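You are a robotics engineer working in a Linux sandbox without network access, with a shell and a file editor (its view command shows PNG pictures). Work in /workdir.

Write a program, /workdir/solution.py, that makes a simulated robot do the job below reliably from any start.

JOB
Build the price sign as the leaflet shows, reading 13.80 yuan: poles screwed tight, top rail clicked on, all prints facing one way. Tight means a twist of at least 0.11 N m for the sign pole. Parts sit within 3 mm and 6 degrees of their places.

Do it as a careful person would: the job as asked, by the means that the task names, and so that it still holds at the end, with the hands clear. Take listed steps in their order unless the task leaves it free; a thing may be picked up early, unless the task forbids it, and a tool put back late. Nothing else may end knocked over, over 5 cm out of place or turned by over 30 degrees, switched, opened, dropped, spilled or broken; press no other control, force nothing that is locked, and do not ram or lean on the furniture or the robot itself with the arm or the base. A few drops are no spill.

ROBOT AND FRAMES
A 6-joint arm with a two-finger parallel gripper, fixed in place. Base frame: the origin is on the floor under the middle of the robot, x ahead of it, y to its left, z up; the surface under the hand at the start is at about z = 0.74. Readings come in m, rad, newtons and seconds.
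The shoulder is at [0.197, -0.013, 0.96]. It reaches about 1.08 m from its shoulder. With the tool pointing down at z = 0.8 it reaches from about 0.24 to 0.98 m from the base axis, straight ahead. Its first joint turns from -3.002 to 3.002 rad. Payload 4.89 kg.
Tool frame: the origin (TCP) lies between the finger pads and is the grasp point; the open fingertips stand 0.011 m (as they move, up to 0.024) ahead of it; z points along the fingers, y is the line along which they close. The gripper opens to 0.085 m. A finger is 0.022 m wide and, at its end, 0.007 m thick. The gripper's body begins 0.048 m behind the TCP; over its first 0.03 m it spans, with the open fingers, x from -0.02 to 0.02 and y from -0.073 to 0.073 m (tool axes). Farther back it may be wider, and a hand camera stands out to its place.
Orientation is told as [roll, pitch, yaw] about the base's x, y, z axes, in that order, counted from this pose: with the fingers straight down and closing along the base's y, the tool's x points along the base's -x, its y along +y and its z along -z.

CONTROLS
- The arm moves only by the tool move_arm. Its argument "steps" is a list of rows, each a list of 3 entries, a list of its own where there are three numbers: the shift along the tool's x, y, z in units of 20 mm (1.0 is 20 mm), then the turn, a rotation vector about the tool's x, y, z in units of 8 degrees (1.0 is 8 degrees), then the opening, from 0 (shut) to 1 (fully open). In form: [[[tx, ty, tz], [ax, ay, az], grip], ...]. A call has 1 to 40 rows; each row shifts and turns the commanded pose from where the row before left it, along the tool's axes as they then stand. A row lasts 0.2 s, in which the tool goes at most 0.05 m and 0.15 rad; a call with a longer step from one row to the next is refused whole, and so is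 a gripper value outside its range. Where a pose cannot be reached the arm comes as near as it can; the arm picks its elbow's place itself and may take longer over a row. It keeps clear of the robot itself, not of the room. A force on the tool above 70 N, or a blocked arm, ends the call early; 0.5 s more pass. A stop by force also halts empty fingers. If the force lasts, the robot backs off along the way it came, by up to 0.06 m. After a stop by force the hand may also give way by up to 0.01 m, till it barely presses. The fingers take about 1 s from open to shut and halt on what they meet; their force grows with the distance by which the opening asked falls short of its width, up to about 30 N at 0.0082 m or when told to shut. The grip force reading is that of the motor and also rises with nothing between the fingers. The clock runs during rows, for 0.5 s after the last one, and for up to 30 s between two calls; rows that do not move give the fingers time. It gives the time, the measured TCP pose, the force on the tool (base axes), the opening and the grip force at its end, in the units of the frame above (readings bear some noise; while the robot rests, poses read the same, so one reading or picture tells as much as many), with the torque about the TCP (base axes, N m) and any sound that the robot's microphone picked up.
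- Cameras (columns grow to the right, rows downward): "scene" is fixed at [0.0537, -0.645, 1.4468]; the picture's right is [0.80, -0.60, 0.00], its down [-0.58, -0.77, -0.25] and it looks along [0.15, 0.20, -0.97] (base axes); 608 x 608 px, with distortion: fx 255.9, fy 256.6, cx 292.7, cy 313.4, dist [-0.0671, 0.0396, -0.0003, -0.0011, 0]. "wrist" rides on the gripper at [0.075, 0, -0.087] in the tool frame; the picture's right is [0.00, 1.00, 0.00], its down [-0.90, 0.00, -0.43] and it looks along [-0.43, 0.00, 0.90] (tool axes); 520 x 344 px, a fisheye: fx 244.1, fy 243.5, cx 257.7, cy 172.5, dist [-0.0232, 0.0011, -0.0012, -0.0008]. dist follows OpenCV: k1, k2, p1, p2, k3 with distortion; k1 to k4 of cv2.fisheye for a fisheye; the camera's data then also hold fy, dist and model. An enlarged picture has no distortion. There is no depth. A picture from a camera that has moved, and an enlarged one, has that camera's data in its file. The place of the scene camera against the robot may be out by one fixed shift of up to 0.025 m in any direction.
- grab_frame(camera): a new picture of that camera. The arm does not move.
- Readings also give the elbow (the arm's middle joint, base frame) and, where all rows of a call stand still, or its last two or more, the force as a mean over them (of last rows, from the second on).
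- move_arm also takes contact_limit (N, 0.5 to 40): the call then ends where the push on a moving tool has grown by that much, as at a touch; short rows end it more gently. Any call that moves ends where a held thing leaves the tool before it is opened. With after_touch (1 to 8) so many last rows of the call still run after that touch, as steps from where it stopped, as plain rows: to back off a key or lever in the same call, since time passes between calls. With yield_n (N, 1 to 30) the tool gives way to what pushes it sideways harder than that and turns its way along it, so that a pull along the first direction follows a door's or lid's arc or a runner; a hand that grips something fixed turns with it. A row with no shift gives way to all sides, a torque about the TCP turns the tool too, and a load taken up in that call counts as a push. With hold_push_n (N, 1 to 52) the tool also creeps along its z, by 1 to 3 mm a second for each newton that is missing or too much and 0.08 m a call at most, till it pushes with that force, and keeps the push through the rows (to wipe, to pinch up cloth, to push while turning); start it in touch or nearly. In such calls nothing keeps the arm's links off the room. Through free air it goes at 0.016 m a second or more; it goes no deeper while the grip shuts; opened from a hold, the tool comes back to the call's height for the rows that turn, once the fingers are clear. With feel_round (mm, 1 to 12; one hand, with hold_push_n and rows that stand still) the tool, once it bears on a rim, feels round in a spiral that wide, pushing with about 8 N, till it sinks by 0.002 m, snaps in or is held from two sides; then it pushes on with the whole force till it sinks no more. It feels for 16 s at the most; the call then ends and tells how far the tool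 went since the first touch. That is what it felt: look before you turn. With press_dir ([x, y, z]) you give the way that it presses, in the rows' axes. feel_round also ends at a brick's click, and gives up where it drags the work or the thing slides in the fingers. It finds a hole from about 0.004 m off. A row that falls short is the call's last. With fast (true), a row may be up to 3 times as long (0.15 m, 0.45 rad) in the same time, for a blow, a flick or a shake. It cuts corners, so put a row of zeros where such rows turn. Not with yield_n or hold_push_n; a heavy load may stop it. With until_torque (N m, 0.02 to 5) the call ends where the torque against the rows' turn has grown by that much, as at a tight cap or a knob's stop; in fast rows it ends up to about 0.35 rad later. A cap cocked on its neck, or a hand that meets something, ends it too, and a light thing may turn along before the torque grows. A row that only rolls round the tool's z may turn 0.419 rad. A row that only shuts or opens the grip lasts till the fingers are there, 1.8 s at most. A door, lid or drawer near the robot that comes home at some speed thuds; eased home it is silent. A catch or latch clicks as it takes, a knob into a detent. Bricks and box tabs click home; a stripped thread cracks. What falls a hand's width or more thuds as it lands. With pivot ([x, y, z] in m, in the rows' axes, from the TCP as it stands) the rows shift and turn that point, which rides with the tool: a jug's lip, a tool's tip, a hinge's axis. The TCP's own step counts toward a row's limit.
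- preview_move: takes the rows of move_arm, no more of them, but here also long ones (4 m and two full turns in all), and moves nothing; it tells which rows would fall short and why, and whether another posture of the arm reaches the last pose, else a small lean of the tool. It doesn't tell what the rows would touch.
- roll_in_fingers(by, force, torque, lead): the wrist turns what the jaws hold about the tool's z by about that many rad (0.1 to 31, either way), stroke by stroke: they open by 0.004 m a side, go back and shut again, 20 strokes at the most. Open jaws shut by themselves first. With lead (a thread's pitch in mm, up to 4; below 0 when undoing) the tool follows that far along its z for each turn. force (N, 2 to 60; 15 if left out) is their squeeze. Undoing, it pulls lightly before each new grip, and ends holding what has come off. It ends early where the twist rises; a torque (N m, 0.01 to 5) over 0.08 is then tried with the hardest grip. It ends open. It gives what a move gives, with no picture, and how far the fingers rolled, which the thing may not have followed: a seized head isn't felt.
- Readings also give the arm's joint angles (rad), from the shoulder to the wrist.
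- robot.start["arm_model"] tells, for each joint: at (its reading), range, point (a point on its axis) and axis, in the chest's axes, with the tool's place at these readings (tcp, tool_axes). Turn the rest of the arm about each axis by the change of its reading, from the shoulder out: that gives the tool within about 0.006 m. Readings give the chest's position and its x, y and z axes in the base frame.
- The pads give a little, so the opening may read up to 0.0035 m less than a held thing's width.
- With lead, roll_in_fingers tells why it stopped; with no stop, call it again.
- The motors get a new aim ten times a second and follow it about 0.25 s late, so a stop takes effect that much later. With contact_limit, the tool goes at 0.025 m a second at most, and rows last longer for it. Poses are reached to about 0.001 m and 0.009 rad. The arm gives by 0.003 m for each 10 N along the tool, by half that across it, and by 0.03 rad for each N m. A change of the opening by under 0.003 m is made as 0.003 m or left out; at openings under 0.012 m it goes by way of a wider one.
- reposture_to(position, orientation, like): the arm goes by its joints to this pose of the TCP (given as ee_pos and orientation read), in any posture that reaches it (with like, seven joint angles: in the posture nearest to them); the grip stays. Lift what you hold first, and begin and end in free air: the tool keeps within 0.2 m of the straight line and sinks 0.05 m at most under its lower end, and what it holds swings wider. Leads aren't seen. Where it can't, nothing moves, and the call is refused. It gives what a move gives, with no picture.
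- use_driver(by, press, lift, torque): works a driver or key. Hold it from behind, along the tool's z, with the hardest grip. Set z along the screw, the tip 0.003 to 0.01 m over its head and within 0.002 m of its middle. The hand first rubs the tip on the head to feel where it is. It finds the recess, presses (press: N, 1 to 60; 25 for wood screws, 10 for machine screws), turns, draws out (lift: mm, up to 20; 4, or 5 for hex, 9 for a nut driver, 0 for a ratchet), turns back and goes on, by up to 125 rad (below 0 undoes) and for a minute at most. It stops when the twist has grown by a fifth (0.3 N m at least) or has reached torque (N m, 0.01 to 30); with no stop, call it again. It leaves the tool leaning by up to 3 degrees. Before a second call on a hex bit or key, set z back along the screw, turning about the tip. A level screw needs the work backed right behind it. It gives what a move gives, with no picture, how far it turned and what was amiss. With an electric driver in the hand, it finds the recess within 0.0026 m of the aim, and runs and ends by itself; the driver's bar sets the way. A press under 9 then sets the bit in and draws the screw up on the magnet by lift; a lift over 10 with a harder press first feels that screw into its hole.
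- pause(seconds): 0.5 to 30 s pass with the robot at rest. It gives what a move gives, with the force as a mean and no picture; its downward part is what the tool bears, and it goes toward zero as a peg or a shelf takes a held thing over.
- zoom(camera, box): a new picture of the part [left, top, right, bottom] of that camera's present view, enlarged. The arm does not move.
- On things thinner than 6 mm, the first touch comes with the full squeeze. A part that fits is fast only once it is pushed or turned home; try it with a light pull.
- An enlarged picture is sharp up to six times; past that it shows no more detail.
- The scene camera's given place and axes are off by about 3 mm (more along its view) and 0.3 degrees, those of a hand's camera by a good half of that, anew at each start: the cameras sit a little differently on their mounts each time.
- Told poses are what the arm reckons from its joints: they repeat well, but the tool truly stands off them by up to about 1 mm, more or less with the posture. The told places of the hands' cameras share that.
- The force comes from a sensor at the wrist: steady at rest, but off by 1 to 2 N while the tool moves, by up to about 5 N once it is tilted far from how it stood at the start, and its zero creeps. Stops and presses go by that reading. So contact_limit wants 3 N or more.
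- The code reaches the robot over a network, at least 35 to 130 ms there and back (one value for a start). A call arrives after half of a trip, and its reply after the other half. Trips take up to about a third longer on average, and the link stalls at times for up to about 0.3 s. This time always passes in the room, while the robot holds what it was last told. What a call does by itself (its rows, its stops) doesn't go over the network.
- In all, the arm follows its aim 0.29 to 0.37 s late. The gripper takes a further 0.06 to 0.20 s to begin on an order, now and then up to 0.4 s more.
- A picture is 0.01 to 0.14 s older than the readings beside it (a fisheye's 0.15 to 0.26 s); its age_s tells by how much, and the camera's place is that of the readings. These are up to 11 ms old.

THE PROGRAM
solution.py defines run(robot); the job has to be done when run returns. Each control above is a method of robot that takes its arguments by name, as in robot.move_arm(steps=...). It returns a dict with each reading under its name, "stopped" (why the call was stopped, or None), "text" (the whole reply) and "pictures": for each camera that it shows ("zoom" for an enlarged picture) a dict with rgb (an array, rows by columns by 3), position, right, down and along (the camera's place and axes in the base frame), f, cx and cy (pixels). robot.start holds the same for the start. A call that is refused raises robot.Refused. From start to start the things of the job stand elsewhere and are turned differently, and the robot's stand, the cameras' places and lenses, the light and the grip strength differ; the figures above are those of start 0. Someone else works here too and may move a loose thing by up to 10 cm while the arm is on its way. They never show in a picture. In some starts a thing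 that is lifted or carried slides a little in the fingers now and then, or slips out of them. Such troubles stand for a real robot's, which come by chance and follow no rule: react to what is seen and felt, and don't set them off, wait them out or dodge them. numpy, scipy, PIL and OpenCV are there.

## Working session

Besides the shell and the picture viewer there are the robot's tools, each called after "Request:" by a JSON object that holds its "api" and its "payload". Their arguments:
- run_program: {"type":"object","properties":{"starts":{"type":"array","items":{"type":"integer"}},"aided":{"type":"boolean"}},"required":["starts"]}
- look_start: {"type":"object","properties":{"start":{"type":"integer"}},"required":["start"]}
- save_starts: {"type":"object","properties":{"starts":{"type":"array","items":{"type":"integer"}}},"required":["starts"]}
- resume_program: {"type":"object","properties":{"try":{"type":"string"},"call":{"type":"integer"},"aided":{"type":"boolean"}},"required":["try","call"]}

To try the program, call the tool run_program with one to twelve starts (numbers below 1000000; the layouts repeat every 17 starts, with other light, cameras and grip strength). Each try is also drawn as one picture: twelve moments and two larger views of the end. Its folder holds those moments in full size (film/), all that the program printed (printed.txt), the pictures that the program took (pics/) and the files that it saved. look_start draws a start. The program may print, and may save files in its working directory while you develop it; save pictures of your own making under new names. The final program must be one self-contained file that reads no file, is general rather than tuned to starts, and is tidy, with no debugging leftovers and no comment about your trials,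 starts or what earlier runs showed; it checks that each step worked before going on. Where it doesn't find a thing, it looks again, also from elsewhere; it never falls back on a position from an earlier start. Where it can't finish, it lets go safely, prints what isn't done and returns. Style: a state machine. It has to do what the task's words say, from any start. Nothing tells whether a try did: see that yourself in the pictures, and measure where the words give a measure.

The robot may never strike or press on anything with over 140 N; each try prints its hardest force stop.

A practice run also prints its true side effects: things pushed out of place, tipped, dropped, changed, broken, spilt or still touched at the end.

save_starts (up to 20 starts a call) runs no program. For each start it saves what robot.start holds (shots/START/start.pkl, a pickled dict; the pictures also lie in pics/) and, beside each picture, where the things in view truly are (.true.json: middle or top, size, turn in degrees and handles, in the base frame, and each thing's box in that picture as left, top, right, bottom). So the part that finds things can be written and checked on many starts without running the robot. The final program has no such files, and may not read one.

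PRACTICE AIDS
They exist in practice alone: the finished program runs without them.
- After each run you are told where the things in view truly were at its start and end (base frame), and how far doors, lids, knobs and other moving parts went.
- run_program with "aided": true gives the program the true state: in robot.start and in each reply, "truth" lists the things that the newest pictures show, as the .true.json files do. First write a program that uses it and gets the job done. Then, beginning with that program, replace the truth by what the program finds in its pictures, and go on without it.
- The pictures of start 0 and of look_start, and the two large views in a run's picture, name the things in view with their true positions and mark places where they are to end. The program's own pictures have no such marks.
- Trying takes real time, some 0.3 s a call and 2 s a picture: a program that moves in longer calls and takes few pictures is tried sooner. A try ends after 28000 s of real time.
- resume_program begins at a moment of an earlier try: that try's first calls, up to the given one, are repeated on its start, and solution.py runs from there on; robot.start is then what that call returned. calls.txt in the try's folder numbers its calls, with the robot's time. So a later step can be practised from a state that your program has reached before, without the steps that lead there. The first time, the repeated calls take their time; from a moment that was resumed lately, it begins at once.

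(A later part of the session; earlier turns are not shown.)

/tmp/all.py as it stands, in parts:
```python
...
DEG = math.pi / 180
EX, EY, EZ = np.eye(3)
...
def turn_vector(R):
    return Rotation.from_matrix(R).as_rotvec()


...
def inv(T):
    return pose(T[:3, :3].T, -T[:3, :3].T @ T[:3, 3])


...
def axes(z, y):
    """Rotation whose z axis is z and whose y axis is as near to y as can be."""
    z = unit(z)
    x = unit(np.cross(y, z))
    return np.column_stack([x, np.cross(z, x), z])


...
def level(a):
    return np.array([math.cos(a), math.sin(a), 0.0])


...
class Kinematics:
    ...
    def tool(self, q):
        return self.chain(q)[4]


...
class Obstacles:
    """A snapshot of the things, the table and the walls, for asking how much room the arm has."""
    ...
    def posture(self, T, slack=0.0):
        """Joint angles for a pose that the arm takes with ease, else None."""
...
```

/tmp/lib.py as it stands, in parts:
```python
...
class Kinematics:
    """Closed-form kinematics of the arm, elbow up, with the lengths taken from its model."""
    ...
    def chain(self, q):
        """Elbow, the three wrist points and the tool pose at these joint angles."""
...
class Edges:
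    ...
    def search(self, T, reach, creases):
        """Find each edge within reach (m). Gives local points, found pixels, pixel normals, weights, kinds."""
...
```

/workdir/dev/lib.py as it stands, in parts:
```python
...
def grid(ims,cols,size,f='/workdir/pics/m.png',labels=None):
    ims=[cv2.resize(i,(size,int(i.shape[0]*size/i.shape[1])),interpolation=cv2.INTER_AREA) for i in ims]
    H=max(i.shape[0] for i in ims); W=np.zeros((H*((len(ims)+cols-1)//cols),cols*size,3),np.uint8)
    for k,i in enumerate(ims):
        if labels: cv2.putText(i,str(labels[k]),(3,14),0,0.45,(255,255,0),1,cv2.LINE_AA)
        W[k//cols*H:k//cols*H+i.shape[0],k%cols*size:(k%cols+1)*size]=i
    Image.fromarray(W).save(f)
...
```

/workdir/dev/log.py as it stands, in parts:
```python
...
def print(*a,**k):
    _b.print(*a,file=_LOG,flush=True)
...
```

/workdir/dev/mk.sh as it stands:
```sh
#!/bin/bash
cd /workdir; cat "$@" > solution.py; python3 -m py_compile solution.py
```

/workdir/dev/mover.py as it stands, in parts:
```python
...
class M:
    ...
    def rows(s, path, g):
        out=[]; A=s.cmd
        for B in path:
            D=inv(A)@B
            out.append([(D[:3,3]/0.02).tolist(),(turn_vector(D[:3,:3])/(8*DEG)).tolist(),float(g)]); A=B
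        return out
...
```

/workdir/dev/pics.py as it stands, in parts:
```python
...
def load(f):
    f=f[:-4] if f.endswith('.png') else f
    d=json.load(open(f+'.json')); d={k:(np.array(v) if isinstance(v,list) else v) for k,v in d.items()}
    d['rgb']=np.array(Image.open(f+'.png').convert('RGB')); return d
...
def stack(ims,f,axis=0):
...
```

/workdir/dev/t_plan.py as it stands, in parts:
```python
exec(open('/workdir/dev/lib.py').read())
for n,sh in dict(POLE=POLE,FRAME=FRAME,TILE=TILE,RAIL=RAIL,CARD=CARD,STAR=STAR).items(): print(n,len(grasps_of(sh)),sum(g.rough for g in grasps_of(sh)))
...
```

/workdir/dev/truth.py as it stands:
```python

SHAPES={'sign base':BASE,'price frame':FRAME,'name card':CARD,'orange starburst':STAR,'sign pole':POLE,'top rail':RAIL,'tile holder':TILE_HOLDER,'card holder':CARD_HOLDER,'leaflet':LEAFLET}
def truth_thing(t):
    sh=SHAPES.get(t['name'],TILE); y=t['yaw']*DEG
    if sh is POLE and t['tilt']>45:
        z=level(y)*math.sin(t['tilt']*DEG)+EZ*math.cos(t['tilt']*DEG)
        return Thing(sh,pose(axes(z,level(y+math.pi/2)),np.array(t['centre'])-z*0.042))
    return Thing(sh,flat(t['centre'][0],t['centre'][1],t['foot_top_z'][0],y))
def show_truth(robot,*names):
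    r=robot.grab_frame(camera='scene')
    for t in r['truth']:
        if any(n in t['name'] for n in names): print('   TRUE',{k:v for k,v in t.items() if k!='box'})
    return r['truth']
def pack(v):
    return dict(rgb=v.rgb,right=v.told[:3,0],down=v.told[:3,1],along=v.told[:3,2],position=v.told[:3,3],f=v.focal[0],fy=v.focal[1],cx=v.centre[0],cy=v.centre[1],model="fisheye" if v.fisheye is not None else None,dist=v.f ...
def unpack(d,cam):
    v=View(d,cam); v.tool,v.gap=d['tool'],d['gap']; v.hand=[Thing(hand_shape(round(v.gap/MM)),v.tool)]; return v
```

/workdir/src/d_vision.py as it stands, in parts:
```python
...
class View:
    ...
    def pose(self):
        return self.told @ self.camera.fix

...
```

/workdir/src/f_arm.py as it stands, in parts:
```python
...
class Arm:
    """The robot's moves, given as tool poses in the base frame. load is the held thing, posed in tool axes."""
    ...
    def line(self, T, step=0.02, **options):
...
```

View /workdir/pics/m.png

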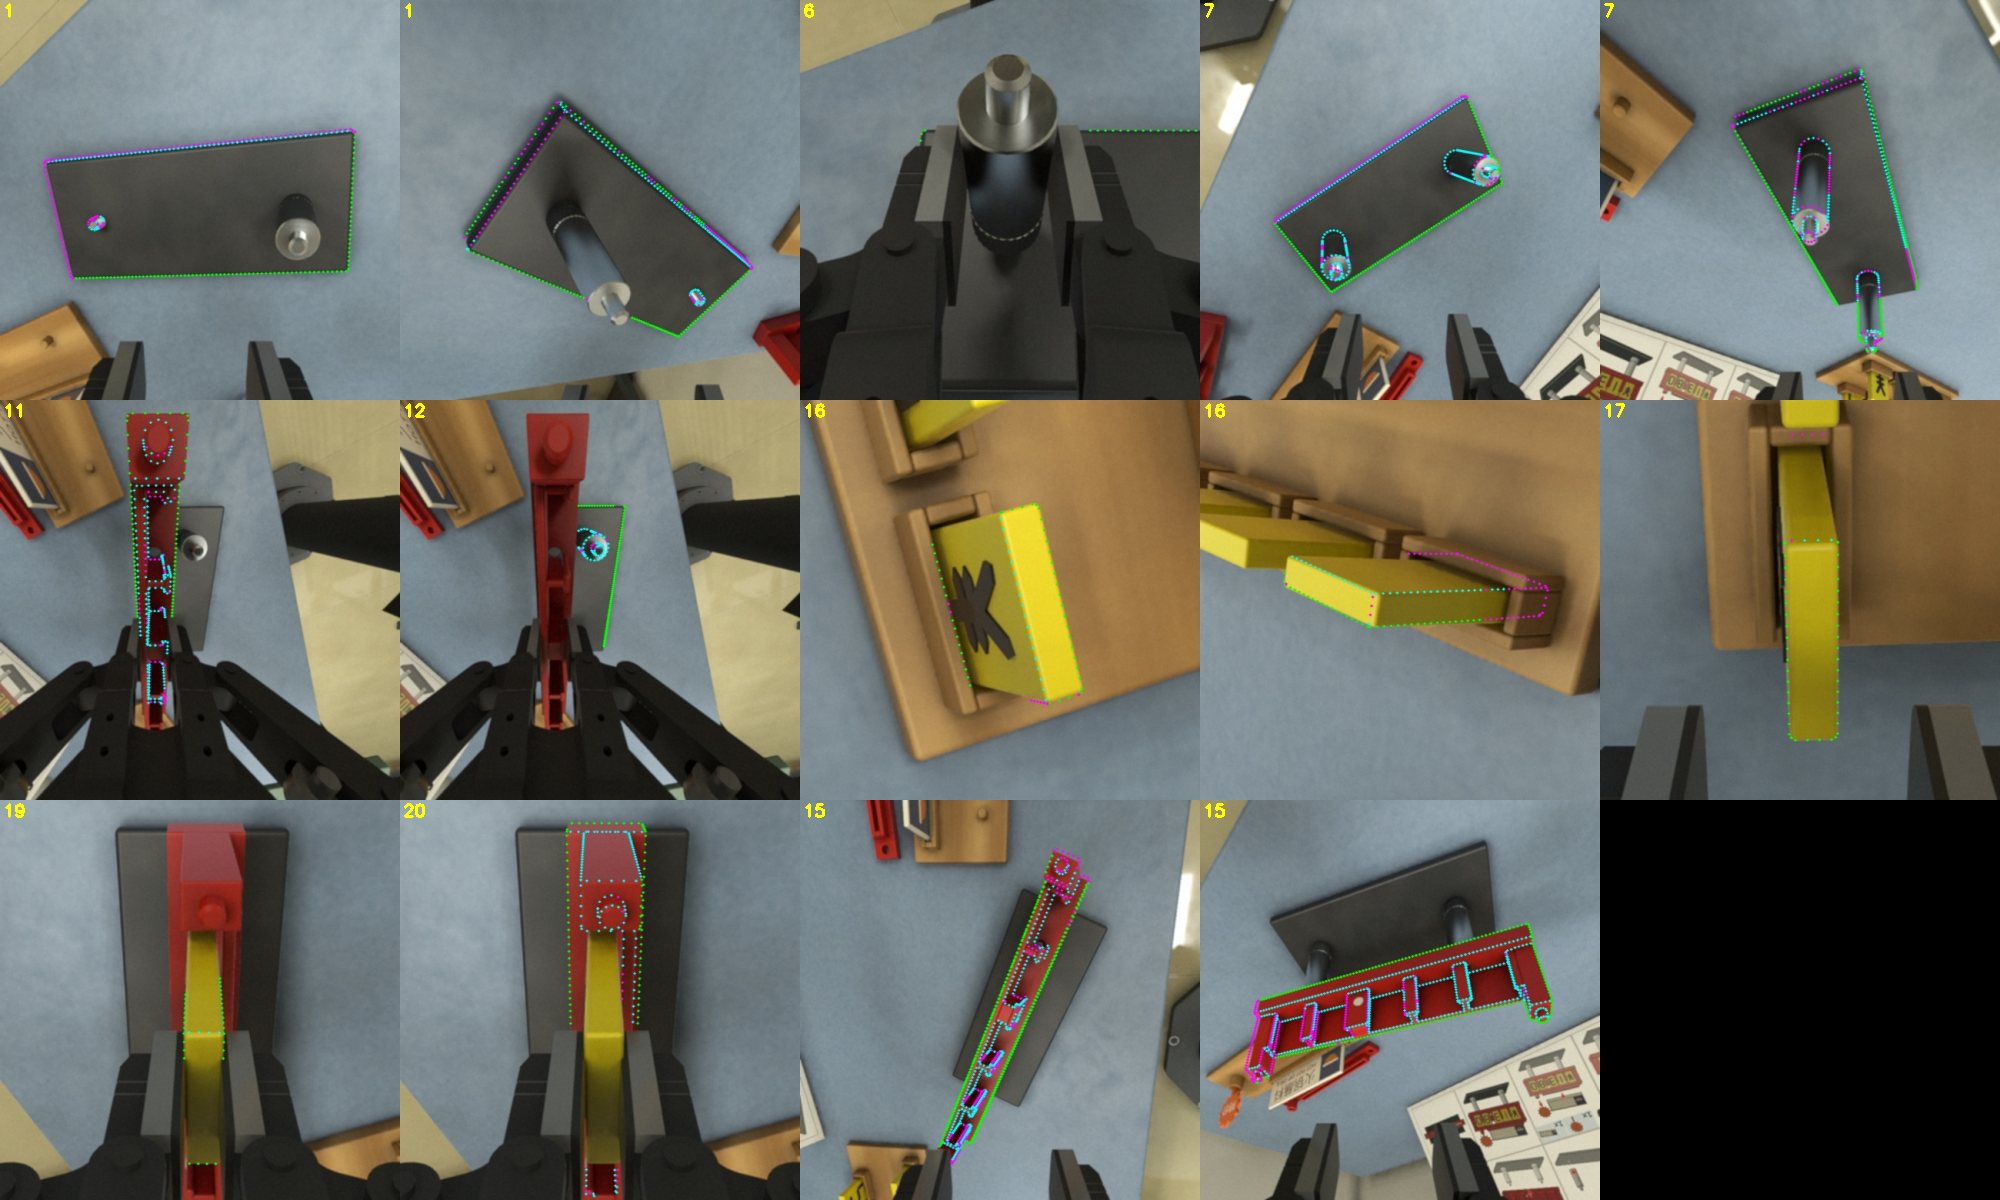

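```bash
cd /workdir && cat > dev/e7.py <<'E'

import pickle
def run(robot):
    arm=Arm(robot); rng=np.random.default_rng(1); ob=Obstacles(arm.kin,[],[]); out=[]
    T=arm.aim.copy(); T[2,3]=1.2; arm.line(T,0.04); q0=arm.joints
    while len(out)<500:
        a=rng.uniform(-2.0,1.6); r=rng.uniform(0.2,0.8); tilt=rng.uniform(0,70)*DEG; az=rng.uniform(0,6.28)
        z=level(az)*math.sin(tilt)-EZ*math.cos(tilt)
        T=pose(axes(z,level(rng.uniform(0,6.28))),(*(arm.kin.origin+r*level(a))[:2],rng.uniform(0.77,1.25)))
        q=ob.posture(T)
        if q is None: continue
        n=30; A=arm.aim; rows=[]; qs=[q0+(q-q0)*(i+1)/n for i in range(n)]
        for x in qs:
            B=arm.kin.tool(x); s=inv(A)@B; A=B
            rows.append([(s[:3,3]/0.02).tolist(),(turn_vector(s[:3,:3])/(8*DEG)).tolist(),1.0])
        try: t=robot.preview_move(steps=rows)['text']
        except robot.Refused as e: t='REF '+str(e)
        out.append((qs,t))
    pickle.dump((out,{k:v for k,v in robot.start.items() if k!='pictures'}),open('log.pkl','wb'))
E
dev/mk.sh src/[a-k]_*.py dev/e7.py
```

```text
(no output)
```

Request:
{"api": "run_program", "payload": {"starts": [0], "aided": true}}

```text
start 0: the program ran to its end; ended at 51 s after 501 calls; force stops 0; side effects: none; picture: runs/024_start0/film.png
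truly, at the start (base frame, m): sign base middle [0.225, -0.522, 0.752], turned -162.0 degrees; price frame middle [-0.05, -0.689, 0.782], turned 57.0 degrees; yuan tile middle [0.485, -0.478, 0.781], turned -135.0 degrees; number one tile middle [0.599, -0.477, 0.781], turned -135.0 degrees; number three tile middle [0.598, -0.363, 0.781], turned -135.0 degrees; number eight tile middle [0.637, -0.438, 0.781], turned -135.0 degrees; number zero tile middle [0.523, -0.44, 0.781], turned -135.0 degrees; name card middle [0.108, -0.737, 0.782], turned -140.0 degrees; orange starburst middle [-0.015, -0.792, 0.795], turned -140.0 degrees; sign pole middle [0.116, -0.877, 0.751], turned 57.0 degrees; sign pole middle [0.294, -0.703, 0.751], turned 79.0 degrees; top rail middle [0.124, -0.803, 0.755], turned -135.0 degrees
truly, at the end (base frame, m): sign base middle [0.225, -0.522, 0.752], turned -162.0 degrees; price frame middle [-0.05, -0.689, 0.782], turned 57.0 degrees; yuan tile middle [0.485, -0.478, 0.781], turned -135.0 degrees; number one tile middle [0.599, -0.477, 0.781], turned -135.0 degrees; number three tile middle [0.598, -0.363, 0.781], turned -135.0 degrees; number eight tile middle [0.637, -0.438, 0.781], turned -135.0 degrees; number zero tile middle [0.523, -0.44, 0.781], turned -135.0 degrees; name card middle [0.108, -0.737, 0.782], turned -140.0 degrees; orange starburst middle [-0.015, -0.792, 0.795], turned -140.0 degrees; sign pole middle [0.116, -0.877, 0.751], turned 57.0 degrees; sign pole middle [0.294, -0.703, 0.751], turned 79.0 degrees; top rail middle [0.124, -0.803, 0.755], turned -135.0 degrees
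```

```bash
cd /workdir && cat > dev/t_x.py <<'E'
exec(open('/workdir/dev/lib.py').read())
import re,collections
out,st=pickle.load(open('runs/024_start0/log.pkl','rb')); kin=Kinematics(st)
c=collections.Counter(re.sub(r'[-\d.]+','#',t)[:110] for _,t in out)
for k,v in c.most_common(8): print(v,repr(k))
print([t for _,t in out if 'body' in t][0])
for qs,t in out:
    m=re.search(r'row (\d+): ([^;)]*)',t)
    if m:
        q=qs[int(m[1])-1]; T=kin.tool(q); print(m[1],q,T[:3,3],m[2][:40])
E
python3 dev/t_x.py | head -70
```

```text
423 'every row is in reach'
5 "would fall short: row #, #, #, #, #, #, #, # (row #: the arm would meet the robot's body; short by # m and # r"
5 "would fall short: row #, #, #, #, # (row #: the arm would meet the robot's body; short by # m and # rad; no cl"
4 "would fall short: row # (row #: the arm would meet the robot's body; short by # m and # rad; no clear posture "
4 "would fall short: row #, #, #, #, #, # (row #: the arm would meet the robot's body; short by # m and # rad; no"
4 "would fall short: row #, #, #, #, #, #, #, #, #, #, #, #, #, #, #, #, # (row #: the arm would meet the robot's"
4 "would fall short: row #, #, #, #, #, #, #, #, #, #, #, #, #, #, #, # (row #: the arm would meet the robot's bo"
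4 "would fall short: row #, #, #, #, # (row #: the arm would meet the robot's body; short by # m and # rad; anoth"
would fall short: row 18, 19, 20, 21, 22, 23, 24, 25, 26, 27 (row 18: the arm would meet the robot's body; short by 0.006 m and 0.087 rad; no clear posture reaches the last pose from here)
18 [-2.01  0.09  1.31  1.1   1.41  0.2 ] [ 0.02 -0.48  1.19] the arm would meet the robot's body
23 [ 0.66 -0.42  1.93  1.66  1.76  0.59] [0.29 0.29 1.15] the arm would meet the robot's body
30 [-1.86 -0.25  2.01  1.48  1.79 -2.23] [ 0.05 -0.32  1.05] the arm would meet the robot's body
23 [-1.93  0.28  1.54  2.26  1.3   1.63] [ 0.   -0.71  1.1 ] the arm would meet the robot's body
6 [-1.76 -0.26  1.63  1.41  1.6  -0.76] [ 0.11 -0.4   1.21] the arm would meet the robot's body
9 [-1.82 -0.32  1.71  1.47  1.65 -2.03] [ 0.08 -0.39  1.2 ] the arm would meet the robot's body
28 [-1.9   0.43  2.33  2.89  0.69  0.58] [ 0.22 -0.52  0.84] the arm would meet the robot's body
17 [-1.95 -0.02  2.2   2.33  1.48 -2.34] [ 0.04 -0.47  0.94] the arm would meet the robot's body
7 [-1.75 -0.3   1.67  1.35  1.56 -1.51] [ 0.13 -0.37  1.2 ] the arm would meet the robot's body
25 [-1.9   0.33  1.09  1.21  1.29 -1.37] [ 0.06 -0.61  1.17] the arm would meet the robot's body
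7 [-1.89 -0.23  1.71  1.6   1.39 -1.  ] [ 0.1  -0.46  1.19] the arm would meet the robot's body
16 [-1.89 -0.21  1.7   1.19  1.73 -1.99] [ 0.05 -0.34  1.15] the arm would meet the robot's body
16 [-2.    0.09  1.68  1.7   1.44 -1.83] [-0.   -0.53  1.06] the arm would meet the robot's body
30 [ 0.53 -0.67  2.35  1.66  1.85 -1.75] [0.22 0.17 1.02] the arm would meet the robot's body
21 [ 0.68 -0.39  1.79  1.01  2.24 -0.64] [0.26 0.14 1.21] the arm would meet the robot's body
14 [-1.91 -0.45  1.98  1.33  1.18 -1.91] [ 0.19 -0.32  1.12] the arm would meet the robot's body
22 [-1.87 -0.18  2.18  2.26  1.29  0.94] [ 0.12 -0.47  1.02] the arm would meet the robot's body
15 [-2.02 -0.06  1.63  1.25  1.36 -1.08] [ 0.06 -0.43  1.13] the arm would meet the robot's body
29 [ 0.63 -0.46  1.67  1.2   1.69 -1.54] [0.22 0.25 1.24] the arm would meet the robot's body
21 [-1.98  0.26  1.42  1.42  1.68 -1.73] [-0.05 -0.53  1.07] the arm would meet the robot's body
14 [-1.87 -0.22  1.97  1.67  1.72  0.51] [ 0.04 -0.38  1.06] the arm would meet the robot's body
22 [-1.86 -0.31  1.79  1.16  1.61 -0.98] [ 0.1  -0.3   1.14] the arm would meet the robot's body
30 [0.57 0.45 1.15 1.96 2.58 0.93] [0.7  0.33 1.24] the arm would meet the robot's body
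26 [ 0.52 -0.68  2.34  1.98  1.32 -1.56] [0.22 0.31 1.07] the arm would meet the robot's body
28 [0.79 0.27 2.07 2.01 2.63 0.54] [0.43 0.26 0.95] the arm would meet the robot's body
26 [ 0.61 -0.97  2.53  2.26  1.96 -0.83] [0.25 0.18 1.09] the arm would meet the robot's body
4 [-1.75 -0.29  1.66  1.46  1.59 -1.41] [ 0.12 -0.4   1.21] the arm would meet the robot's body
27 [-0.02  0.62  1.24  1.81  2.57  1.03] [ 0.77 -0.09  1.06] the arm would meet the robot's body
10 [-1.89 -0.37  1.8   1.41  1.6  -1.46] [ 0.08 -0.35  1.16] the arm would meet the robot's body
7 [-1.88 -0.24  1.77  1.36  1.52 -1.61] [ 0.09 -0.38  1.14] the arm would meet the robot's body
20 [-1.87 -0.31  1.71  1.05  1.63  1.39] [ 0.1  -0.29  1.17] the arm would meet the robot's body
14 [-1.9  -0.17  2.06  1.9   1.61 -0.99] [ 0.05 -0.42  1.02] the arm would meet the robot's body
26 [-1.86 -0.27  1.91  0.75  0.97 -1.03] [ 0.27 -0.26  1.14] the arm would meet the robot's body
17 [-2.01  0.19  1.53  1.64  1.21 -1.74] [ 0.03 -0.59  1.09] the arm would meet the robot's body
25 [-2.02  0.03  2.06  2.76  1.56  1.  ] [-0.07 -0.58  1.06] the arm would meet the robot's body
21 [-1.98  0.63  1.13  1.42  1.68 -0.63] [-0.1  -0.64  0.97] the arm would meet the robot's body
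13 [-1.53 -0.33  1.66  1.24  1.67 -0.45] [ 0.18 -0.32  1.21] the arm would meet the robot's body
12 [-2.03  0.2   2.    2.41  1.3  -1.64] [-0.   -0.58  0.94] the arm would meet the robot's body
8 [-1.93 -0.18  1.78  1.28  1.5  -1.7 ] [ 0.08 -0.37  1.11] the arm would meet the robot's body
26 [ 0.67 -0.42  1.71  1.17  1.88 -1.68] [0.24 0.22 1.22] the arm would meet the robot's body
26 [ 0.61 -0.51  2.03  1.76  1.95 -1.94] [0.31 0.23 1.16] the arm would meet the robot's body
29 [ 0.75 -0.34  2.44  2.43  1.13  2.26] [0.16 0.42 0.99] the arm would meet the robot's body
30 [-1.91  0.37  1.99  2.09  1.11 -1.95] [ 0.13 -0.52  0.84] the arm would meet the robot's body
3 [-1.69 -0.26  1.62  1.32  1.52 -1.74] [ 0.16 -0.38  1.21] the arm would meet the robot's body
25 [-1.98  0.25  1.27  1.16  1.51  1.84] [-0.   -0.52  1.13] the arm would meet the robot's body
11 [-2.02  0.11  1.77  1.55  1.23 -1.8 ] [ 0.06 -0.49  1.02] the arm would meet the robot's body
27 [ 0.53 -0.56  2.29  2.47  1.54  1.84] [0.33 0.32 1.15] the arm would meet the robot's body
28 [-1.86 -0.29  2.18  1.93  1.01  1.  ] [ 0.21 -0.42  1.04] the arm would meet the robot's body
29 [ 0.74 -0.33  2.41  2.28  1.7   2.2 ] [0.25 0.31 0.95] the arm would meet the robot's body
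26 [ 0.67 -0.41  2.43  2.03  1.57 -0.31] [0.2  0.28 0.94] the arm would meet the robot's body
25 [-1.9   0.33  1.06  1.31  1.55  1.37] [-0.01 -0.61  1.18] the arm would meet the robot's body
14 [-2.02  0.14  1.61  1.33  1.15 -0.61] [ 0.08 -0.5   1.07] the arm would meet the robot's body
13 [-1.87 -0.29  1.88  1.92  1.45 -0.15] [ 0.09 -0.47  1.17] the arm would meet the robot's body
10 [-1.93 -0.18  1.69  1.15  1.42 -1.05] [ 0.11 -0.36  1.14] the arm would meet the robot's body
20 [-1.64 -0.68  2.22  0.78  1.43 -0.34] [ 0.22 -0.04  1.06] the arm would meet the robot's body
26 [ 0.58 -0.54  2.05  1.47  1.6  -0.38] [0.21 0.25 1.1 ] the arm would meet the robot's body
12 [-1.86 -0.27  1.94  1.6   1.69 -0.04] [ 0.06 -0.37  1.08] the arm would meet the robot's body
29 [-1.91  0.41  0.84  1.15  1.65 -2.09] [-0.04 -0.62  1.22] the arm would meet the robot's body
10 [-1.87 -0.3   1.77  1.47  1.43 -1.85] [ 0.11 -0.4   1.17] the arm would meet the robot's body
23 [-1.92  0.3   1.23  0.99  1.44 -0.23] [ 0.05 -0.51  1.12] the arm would meet the robot's body
14 [-1.89 -0.18  2.09  1.85  1.57  0.05] [ 0.07 -0.4   1.  ] the arm would meet the robot's bodyException ignored on flushing sys.stdout:
BrokenPipeError: [Errno 32] Broken pipe
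```

```bash
cd /workdir && cat > dev/t_x.py <<'E'
exec(open('/workdir/dev/lib.py').read())
import re,collections
out,st=pickle.load(open('runs/024_start0/log.pkl','rb')); kin=Kinematics(st)
print(st.keys()); print(st['text'][:1500] if 'text' in st else '')
S=400; im=np.full((2*S,2*S,3),255,np.uint8); px=lambda p:(int(S-p[1]*400),int(S-p[0]*400+60))
def links(q):
    e,a,b,c,T=kin.chain(q); return [kin.origin+0.13*level(q[0]+math.pi/2),e+0.13*level(q[0]+math.pi/2),e,a,b,c,T[:3,3]]
for qs,t in out:
    m=re.search(r'row (\d+): ([^;)]*)',t)
    n=int(m[1])-1 if m else 30
    for q in qs[:n]:
        cv2.polylines(im,[np.array([px(p) for p in links(q)])],False,(200,200,200))
for qs,t in out:
    m=re.search(r'row (\d+): ([^;)]*)',t)
    if m: cv2.polylines(im,[np.array([px(p) for p in links(qs[int(m[1])-1])])],False,(255,0,0))
cv2.circle(im,px([0.0537,-0.645]),6,(0,0,255),-1); cv2.circle(im,px([0,0]),6,(0,160,0),-1)
grid([im,np.array(Image.open('start0/pics/000_scene.png').convert('RGB')),np.array(Image.open(sorted(glob.glob('runs/023_start0/film/*.png'))[5]).convert('RGB'))],3,660)
E
python3 dev/t_x.py
```

```text
dict_keys(['stopped', 'text', 't', 'ee_pos', 'orientation', 'ft_force', 'ft_torque', 'finger_gap', 'grasp_force', 'joint angles', 'elbow', 'chest position', 'chest axes', 'truth', 'arm_model'])
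t: 0.0
ee_pos: [0.1556, -0.418, 1.0569]
orientation: [0.0, 0.0, 0.0]
ft_force: [0.0, 0.0, 0.0]
ft_torque: [0.0, 0.0, 0.0]
finger_gap: 0.0853
grasp_force: 0.2
joint angles: [-1.663, -0.182, 0.0, 1.957, 1.775, 1.571, -1.663]
elbow: [0.0742, 0.076, 1.3778]
chest position: [0.0001, -0.0, 0.9599]
chest axes: [[1.0, 0.0, 0.0], [0.0, 1.0, 0.0], [0.0, 0.0, 1.0]]
```

View /workdir/pics/m.png

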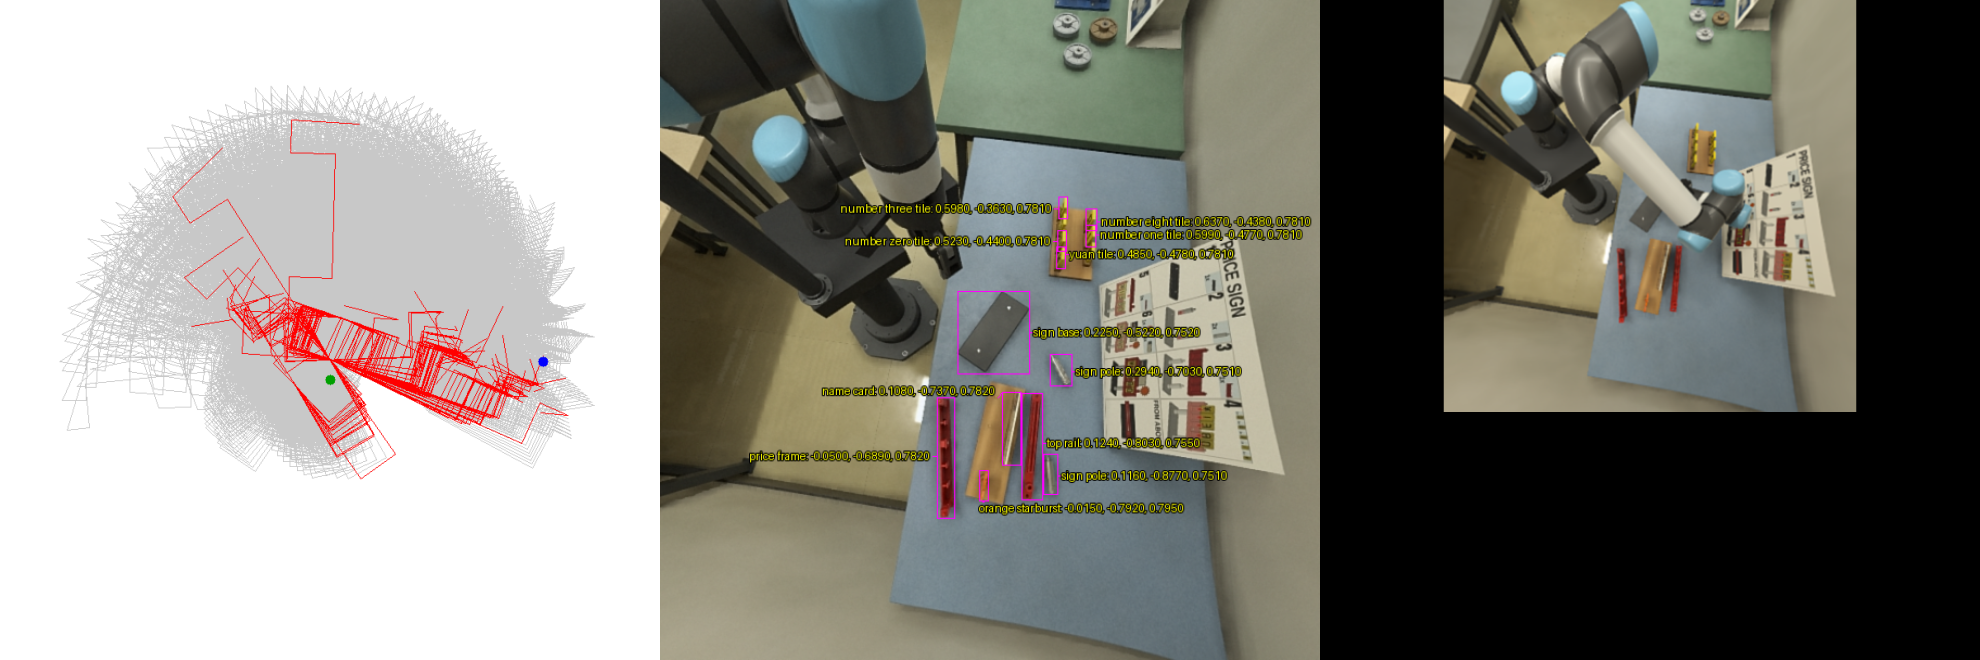

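```bash
cd /workdir && sed -i 's/while len(out)<500/while len(out)<700/; s/a=rng.uniform(-2.0,1.6)/a=rng.uniform(-2.4,2.4)/; s/{k:v for k,v in robot.start.items() if k!=.pictures.}/dict(robot.start,pictures={k:{a:b for a,b in v.items() if a!="rgb"} for k,v in robot.start["pictures"].items()})/' dev/e7.py && dev/mk.sh src/[a-k]_*.py dev/e7.py; python3 - <<'E'
import pickle,numpy as np,glob
from PIL import Image
np.set_printoptions(precision=3,suppress=True,linewidth=200)
ims=[]
for s in list(range(0,37,2)):
    st=pickle.load(open(f'/workdir/shots/{s}/start.pkl','rb')); p=st['pictures']['scene']
    print(s,np.array(p['position']),np.array(st['arm_model']['point'][0]),np.array(st['ee_pos']))
    if s<24 and s%4==2: ims.append(np.array(Image.fromarray(p['rgb']).resize((480,480))))
Image.fromarray(np.vstack([np.hstack(ims[:3]),np.hstack(ims[3:6])])).save('/workdir/pics/m.png')
E
```

```text
0 [ 0.054 -0.645  1.447] [0.06 0.   0.  ] [ 0.156 -0.418  1.057]
2 [0.23  0.501 1.448] [0.06 0.   0.  ] [0.529 0.172 1.024]
4 [0.231 0.64  1.291] [0.06 0.   0.  ] [0.454 0.291 0.991]
6 [0.396 0.498 1.446] [0.06 0.   0.  ] [0.008 0.438 0.986]
8 [0.227 0.641 1.449] [0.06 0.   0.  ] [0.389 0.267 0.997]
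10 [0.05  0.642 1.447] [0.06 0.   0.  ] [-0.125  0.515  1.082]
12 [0.228 0.647 1.288] [0.06 0.   0.  ] [0.508 0.25  1.044]
14 [0.396 0.506 1.447] [0.06 0.   0.  ] [0.051 0.602 0.991]
16 [0.401 0.642 1.287] [0.06 0.   0.  ] [0.283 0.403 1.063]
18 [0.397 0.506 1.287] [0.06 0.   0.  ] [-0.153  0.622  1.003]
20 [ 0.402 -0.476  1.463] [0.06 0.   0.  ] [0.182 0.577 1.009]
22 [0.232 0.647 1.449] [0.06 0.   0.  ] [0.525 0.194 1.07 ]
24 [ 0.229 -0.485  1.453] [0.06 0.   0.  ] [0.172 0.524 1.045]
26 [0.07  0.491 1.459] [0.06 0.   0.  ] [ 0.522 -0.12   1.026]
28 [0.228 0.639 1.29 ] [0.06 0.   0.  ] [0.541 0.258 1.034]
30 [0.398 0.503 1.446] [0.06 0.   0.  ] [0.069 0.574 1.024]
32 [0.398 0.643 1.447] [0.06 0.   0.  ] [0.305 0.433 1.042]
34 [ 0.051 -0.645  1.447] [0.06 0.   0.  ] [ 0.241 -0.483  0.979]
36 [0.067 0.501 1.292] [0.06 0.   0.  ] [0.421 0.327 1.048]
```

View /workdir/pics/m.png

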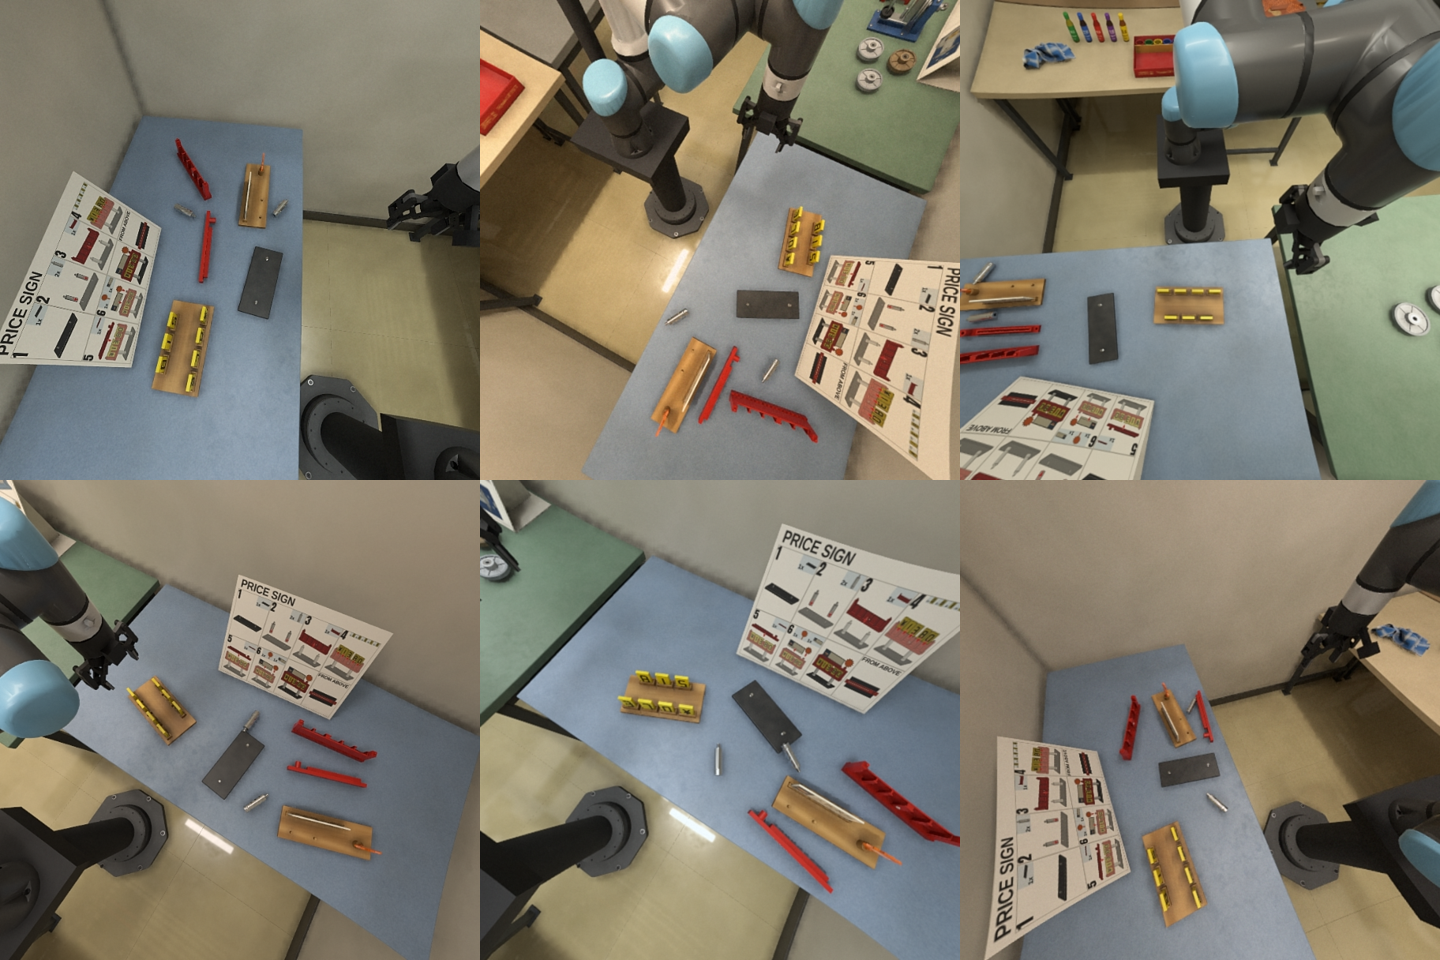

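Request:
{"api": "run_program", "payload": {"starts": [0,2,6,17], "aided": true}}

```text
start 0: the program ran to its end; ended at 72 s after 701 calls; force stops 0; side effects: none; picture: runs/025_start0/film.png
truly, at the start (base frame, m): sign base middle [0.225, -0.522, 0.752], turned -162.0 degrees; price frame middle [-0.05, -0.689, 0.782], turned 57.0 degrees; yuan tile middle [0.485, -0.478, 0.781], turned -135.0 degrees; number one tile middle [0.599, -0.477, 0.781], turned -135.0 degrees; number three tile middle [0.598, -0.363, 0.781], turned -135.0 degrees; number eight tile middle [0.637, -0.438, 0.781], turned -135.0 degrees; number zero tile middle [0.523, -0.44, 0.781], turned -135.0 degrees; name card middle [0.108, -0.737, 0.782], turned -140.0 degrees; orange starburst middle [-0.015, -0.792, 0.795], turned -140.0 degrees; sign pole middle [0.116, -0.877, 0.751], turned 57.0 degrees; sign pole middle [0.294, -0.703, 0.751], turned 79.0 degrees; top rail middle [0.124, -0.803, 0.755], turned -135.0 degrees
truly, at the end (base frame, m): sign base middle [0.225, -0.522, 0.752], turned -162.0 degrees; price frame middle [-0.05, -0.689, 0.782], turned 57.0 degrees; yuan tile middle [0.485, -0.478, 0.781], turned -135.0 degrees; number one tile middle [0.599, -0.477, 0.781], turned -135.0 degrees; number three tile middle [0.598, -0.363, 0.781], turned -135.0 degrees; number eight tile middle [0.637, -0.438, 0.781], turned -135.0 degrees; number zero tile middle [0.523, -0.44, 0.781], turned -135.0 degrees; name card middle [0.108, -0.737, 0.782], turned -140.0 degrees; orange starburst middle [-0.015, -0.792, 0.795], turned -140.0 degrees; sign pole middle [0.116, -0.877, 0.751], turned 57.0 degrees; sign pole middle [0.294, -0.703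, 0.751], turned 79.0 degrees; top rail middle [0.124, -0.803, 0.755], turned -135.0 degrees

start 2: the program ran to its end; ended at 54 s after 701 calls; force stops 0; side effects: none; picture: runs/025_start2/film.png
truly, at the start (base frame, m): sign base middle [0.465, 0.454, 0.752], turned -9.0 degrees; price frame middle [0.838, 0.736, 0.782], turned -144.0 degrees; yuan tile middle [0.337, 0.602, 0.781], turned -1.0 degrees; number one tile middle [0.258, 0.684, 0.781], turned -1.0 degrees; number three tile middle [0.175, 0.606, 0.781], turned -1.0 degrees; number eight tile middle [0.204, 0.685, 0.781], turned -1.0 degrees; number zero tile middle [0.283, 0.603, 0.781], turned -1.0 degrees; name card middle [0.74, 0.525, 0.782], turned 0.0 degrees; orange starburst middle [0.87, 0.488, 0.795], turned 0.0 degrees; sign pole middle [0.731, 0.409, 0.751], turned -32.0 degrees; sign pole middle [0.673, 0.728, 0.751], turned -114.0 degrees; top rail middle [0.558, 0.631, 0.751], turned 4.0 degrees
truly, at the end (base frame, m): sign base middle [0.465, 0.454, 0.752], turned -9.0 degrees; price frame middle [0.838, 0.736, 0.782], turned -144.0 degrees; yuan tile middle [0.337, 0.602, 0.781], turned -1.0 degrees; number one tile middle [0.258, 0.684, 0.781], turned -1.0 degrees; number three tile middle [0.175, 0.606, 0.781], turned -1.0 degrees; number eight tile middle [0.204, 0.685, 0.781], turned -1.0 degrees; number zero tile middle [0.283, 0.603, 0.781], turned -1.0 degrees; name card middle [0.74, 0.525, 0.782], turned 0.0 degrees; orange starburst middle [0.87, 0.488, 0.795], turned 0.0 degrees; sign pole middle [0.731, 0.409, 0.751], turned -32.0 degrees; sign pole middle [0.673, 0.728, 0.751], turned -114.0 degrees; top rail middle [0.558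, 0.631, 0.751], turned 4.0 degrees

start 6: the program ran to its end; ended at 75 s after 701 calls; force stops 0; side effects: none; picture: runs/025_start6/film.png
truly, at the start (base frame, m): sign base middle [0.369, 0.682, 0.752], turned 115.0 degrees; price frame middle [0.657, 0.81, 0.782], turned 98.0 degrees; yuan tile middle [0.206, 0.677, 0.781], turned 12.0 degrees; number one tile middle [0.11, 0.738, 0.781], turned 12.0 degrees; number three tile middle [0.047, 0.643, 0.781], turned 12.0 degrees; number eight tile middle [0.057, 0.727, 0.781], turned 12.0 degrees; number zero tile middle [0.153, 0.666, 0.781], turned 12.0 degrees; name card middle [0.668, 0.571, 0.782], turned -1.0 degrees; orange starburst middle [0.798, 0.531, 0.795], turned -1.0 degrees; sign pole middle [0.554, 0.772, 0.751], turned -11.0 degrees; sign pole middle [0.542, 0.427, 0.751], turned -31.0 degrees; top rail middle [0.659, 0.649, 0.751], turned 179.0 degrees; number seven tile middle [0.1, 0.654, 0.781], turned 12.0 degrees; tile holder middle [0.118, 0.7, 0.754], turned 12.0 degrees; number five tile middle [0.163, 0.75, 0.781], turned 12.0 degrees
truly, at the end (base frame, m): sign base middle [0.369, 0.682, 0.752], turned 115.0 degrees; price frame middle [0.657, 0.81, 0.782], turned 98.0 degrees; yuan tile middle [0.206, 0.677, 0.781], turned 12.0 degrees; number one tile middle [0.11, 0.738, 0.781], turned 12.0 degrees; number three tile middle [0.047, 0.643, 0.781], turned 12.0 degrees; number eight tile middle [0.057, 0.727, 0.781], turned 12.0 degrees; number zero tile middle [0.153, 0.666, 0.781], turned 12.0 degrees; name card middle [0.668, 0.571, 0.782], turned -1.0 degrees; orange starburst middle [0.798, 0.531, 0.795], turned -1.0 degrees; sign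 pole middle [0.554, 0.772, 0.751], turned -11.0 degrees; sign pole middle [0.542, 0.427, 0.751], turned -31.0 degrees; top rail middle [0.659, 0.649, 0.751], turned 179.0 degrees

start 17: the program ran to its end; ended at 79 s after 701 calls; force stops 0; side effects: none; picture: runs/025_start17/film.png
truly, at the start (base frame, m): sign base middle [0.225, -0.522, 0.752], turned -162.0 degrees; price frame middle [-0.05, -0.689, 0.782], turned 57.0 degrees; yuan tile middle [0.485, -0.478, 0.781], turned -135.0 degrees; number one tile middle [0.599, -0.477, 0.781], turned -135.0 degrees; number three tile middle [0.598, -0.363, 0.781], turned -135.0 degrees; number eight tile middle [0.636, -0.438, 0.781], turned -135.0 degrees; number zero tile middle [0.523, -0.44, 0.781], turned -135.0 degrees; name card middle [0.108, -0.737, 0.782], turned -140.0 degrees; orange starburst middle [-0.016, -0.792, 0.795], turned -140.0 degrees; sign pole middle [0.116, -0.877, 0.751], turned 57.0 degrees; sign pole middle [0.294, -0.703, 0.751], turned 79.0 degrees; top rail middle [0.124, -0.803, 0.755], turned -135.0 degrees; number seven tile middle [0.56, -0.401, 0.781], turned -135.0 degrees; tile holder middle [0.57, -0.449, 0.754], turned -135.0 degrees; number five tile middle [0.561, -0.515, 0.781], turned -135.0 degrees
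truly, at the end (base frame, m): sign base middle [0.225, -0.522, 0.752], turned -162.0 degrees; price frame middle [-0.05, -0.689, 0.782], turned 57.0 degrees; yuan tile middle [0.485, -0.478, 0.781], turned -135.0 degrees; number one tile middle [0.599, -0.477, 0.781], turned -135.0 degrees; number three tile middle [0.598, -0.363, 0.781], turned -135.0 degrees; number eight tile middle [0.636, -0.438, 0.781], turned -135.0 degrees; number zero tile middle [0.523, -0.44, 0.781], turned -135.0 degrees; name card middle [0.108, -0.737, 0.782], turned -140.0 degrees; orange starburst middle [-0.016, -0.792, 0.795], turned -140.0 degrees; sign pole middle [0.116, -0.877, 0.751], turned 57.0 degrees; sign pole middle [0.294, -0.703, 0.751], turned 79.0 degrees; top rail middle [0.124, -0.803, 0.755], turned -135.0 degrees
```

```bash
cd /workdir && cat > dev/t_x.py <<'E'
exec(open('/workdir/dev/lib.py').read())
import re,collections
ims=[]
for s in (0,2,6,17):
    out,st=pickle.load(open(f'runs/025_start{s}/log.pkl','rb')); kin=Kinematics(st); cam=np.array(st['pictures']['scene']['position'])
    P=[];Y=[];why=collections.Counter()
    good=[];bad=[]
    for qs,t in out:
        m=re.search(r'row (\d+): ([^;)]*)',t)
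        if t.startswith('REF'): why['ref']+=1; continue
        n=int(m[1])-1 if m else 30
        good+=qs[:n:2]
        if m: bad.append(qs[n]); why[m[2][:40]]+=1
    print(s,cam,kin.origin,len(good),len(bad),dict(why))
    def pts(q):
        e,a,b,c,T=kin.chain(q); l=0.135*level(q[0]+math.pi/2); ch=[kin.origin+l,e+l,e,a,b,c,T[:3,3]]
        return np.vstack([np.linspace(u,v,int(np.linalg.norm(u-v)/0.03)+2) for u,v in zip(ch,ch[1:])])
    G=cKDTree(np.vstack([pts(q) for q in good]))
    g=np.stack(np.meshgrid(np.arange(-.5,1,.02),np.arange(-.9,.9,.02),np.arange(0.9,1.7,.02),indexing='ij'),-1); F=g.reshape(-1,3)
    free=G.query(F)[0]>0.05; V=np.zeros(len(F)); FT=cKDTree(F[free]); idx=np.nonzero(free)[0]
    for q in bad:
        k=set(sum(FT.query_ball_point(pts(q),0.085),[])); V[idx[list(k)]]+=1
    V=V.reshape(g.shape[:3]); top=V.max(2); z=g[0,0,:,2][V.argmax(2)]
    im=np.zeros(top.shape+(3,),np.uint8); im[...,0]=np.clip(top/max(top.max(),1)*400,0,255); im[...,1]=np.clip((z-0.9)/0.8*255,0,255)*(top>0.15*top.max())
    im=np.ascontiguousarray(cv2.resize(im[::-1,::-1],None,fx=6,fy=6,interpolation=0)); px=lambda p:(int((0.89-p[1])/0.02*6),int((0.99-p[0])/0.02*6))
    cv2.circle(im,px(cam),5,(0,128,255),-1); cv2.circle(im,px(kin.origin),5,(255,255,255),-1); ims.append(im)
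    o=np.argsort(-V.ravel())[:400:50]; print(np.column_stack([F[o],V.ravel()[o]]).T)
    b=np.array(bad); print(' q4>2.4:',(b[:,4]>2.4).sum(),' q4<0.7',(b[:,4]<0.7).sum())
    if s==2: print(b[:25])
grid(ims,4,480)
E
python3 dev/t_x.py
```

```text
0 [ 0.05 -0.65  1.45] [0.06 0.   0.96] 9531 167 {"the arm would meet the robot's body": 167}
[[ -0.06   0.12   0.12   0.16   0.22  -0.1   -0.08  -0.1 ]
 [ -0.14  -0.02  -0.02   0.     0.     0.1    0.14  -0.14]
 [  1.34   1.02   1.08   0.9    0.9    0.96   0.94   1.3 ]
 [129.   104.    98.    72.    54.    46.    41.    38.  ]]
 q4>2.4: 9  q4<0.7 0
2 [0.23 0.5  1.45] [0.06 0.   0.96] 10051 156 {"the arm would meet the robot's body": 156}
[[ -0.06   0.12   0.02   0.     0.     0.    -0.12  -0.14]
 [ -0.14  -0.06  -0.04  -0.02   0.04   0.06  -0.04  -0.32]
 [  1.34   0.98   1.44   1.44   0.98   0.94   1.44   1.28]
 [116.    92.    70.    54.    44.    39.    34.    31.  ]]
 q4>2.4: 8  q4<0.7 2
[[-2.01  0.28  1.1   0.94  1.48  0.97]
 [-2.06  0.15  1.75  2.59  1.06 -1.31]
 [ 0.75 -0.32  1.74  1.14  1.5  -0.37]
 [ 0.56 -0.45  2.33  2.17  1.8   0.46]
 [-2.06  0.1   2.05  2.53  1.37  1.52]
 [ 1.43 -0.22  1.72  1.47  1.77  1.39]
 [-1.87 -0.26  1.98  1.53  1.82 -2.2 ]
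 [-1.68 -0.27  1.62  1.5   1.37 -2.43]
 [-1.96  0.38  1.45  2.18  1.14  1.91]
 [-2.47 -0.86  2.18  2.09  1.61 -2.12]
 [-1.6  -0.38  1.68  1.44  1.62  1.59]
 [-1.91 -0.05  2.25  2.3   1.61 -1.98]
 [-1.9   0.39  2.54  3.12  1.06 -2.19]
 [ 0.66 -0.39  2.08  1.7   1.63 -1.13]
 [-2.01  0.16  2.33  2.51  1.21  2.5 ]
 [ 2.28  0.26  1.68  1.36  2.43  1.95]
 [-2.01  0.14  2.31  2.58  1.66  1.95]
 [ 1.84  0.67  1.46  2.5   2.56  0.97]
 [-2.04 -0.56  1.89  1.62  1.64  2.24]
 [-1.92  0.41  2.24  2.59  0.69  0.45]
 [-1.67 -0.51  1.8   1.23  1.54 -0.9 ]
 [ 0.5  -0.62  1.92  1.37  1.36 -1.51]
 [ 1.54  0.61  1.54  1.85  2.58  1.13]
 [-1.97  0.45  0.92  1.08  1.33 -1.39]
 [-1.93 -0.23  1.78  1.15  1.93 -2.06]]
6 [0.4  0.5  1.45] [ 0.06 -0.    0.96] 9495 183 {"the arm would meet the robot's body": 183}
[[ -0.06   0.12   0.26   0.12  -0.16   0.12  -0.12   0.1 ]
 [ -0.14  -0.02  -0.06  -0.06  -0.06  -0.06   0.08  -0.06]
 [  1.32   0.94   0.94   1.06   1.32   1.1    0.94   0.96]
 [144.    92.    85.    79.    74.    68.    63.    58.  ]]
 q4>2.4: 5  q4<0.7 2
17 [ 0.06 -0.5   1.45] [ 0.06 -0.    0.96] 9972 161 {"the arm would meet the robot's body": 161}
[[ -0.06   0.12   0.2    0.1   -0.06  -0.06  -0.06  -0.06]
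 [ -0.14  -0.06   0.    -0.04  -0.16  -0.14   0.14  -0.1 ]
 [  1.32   1.     0.9    1.02   1.26   1.24   0.92   1.44]
 [122.    97.    76.    54.    45.    40.    36.    34.  ]]
 q4>2.4: 8  q4<0.7 0
```

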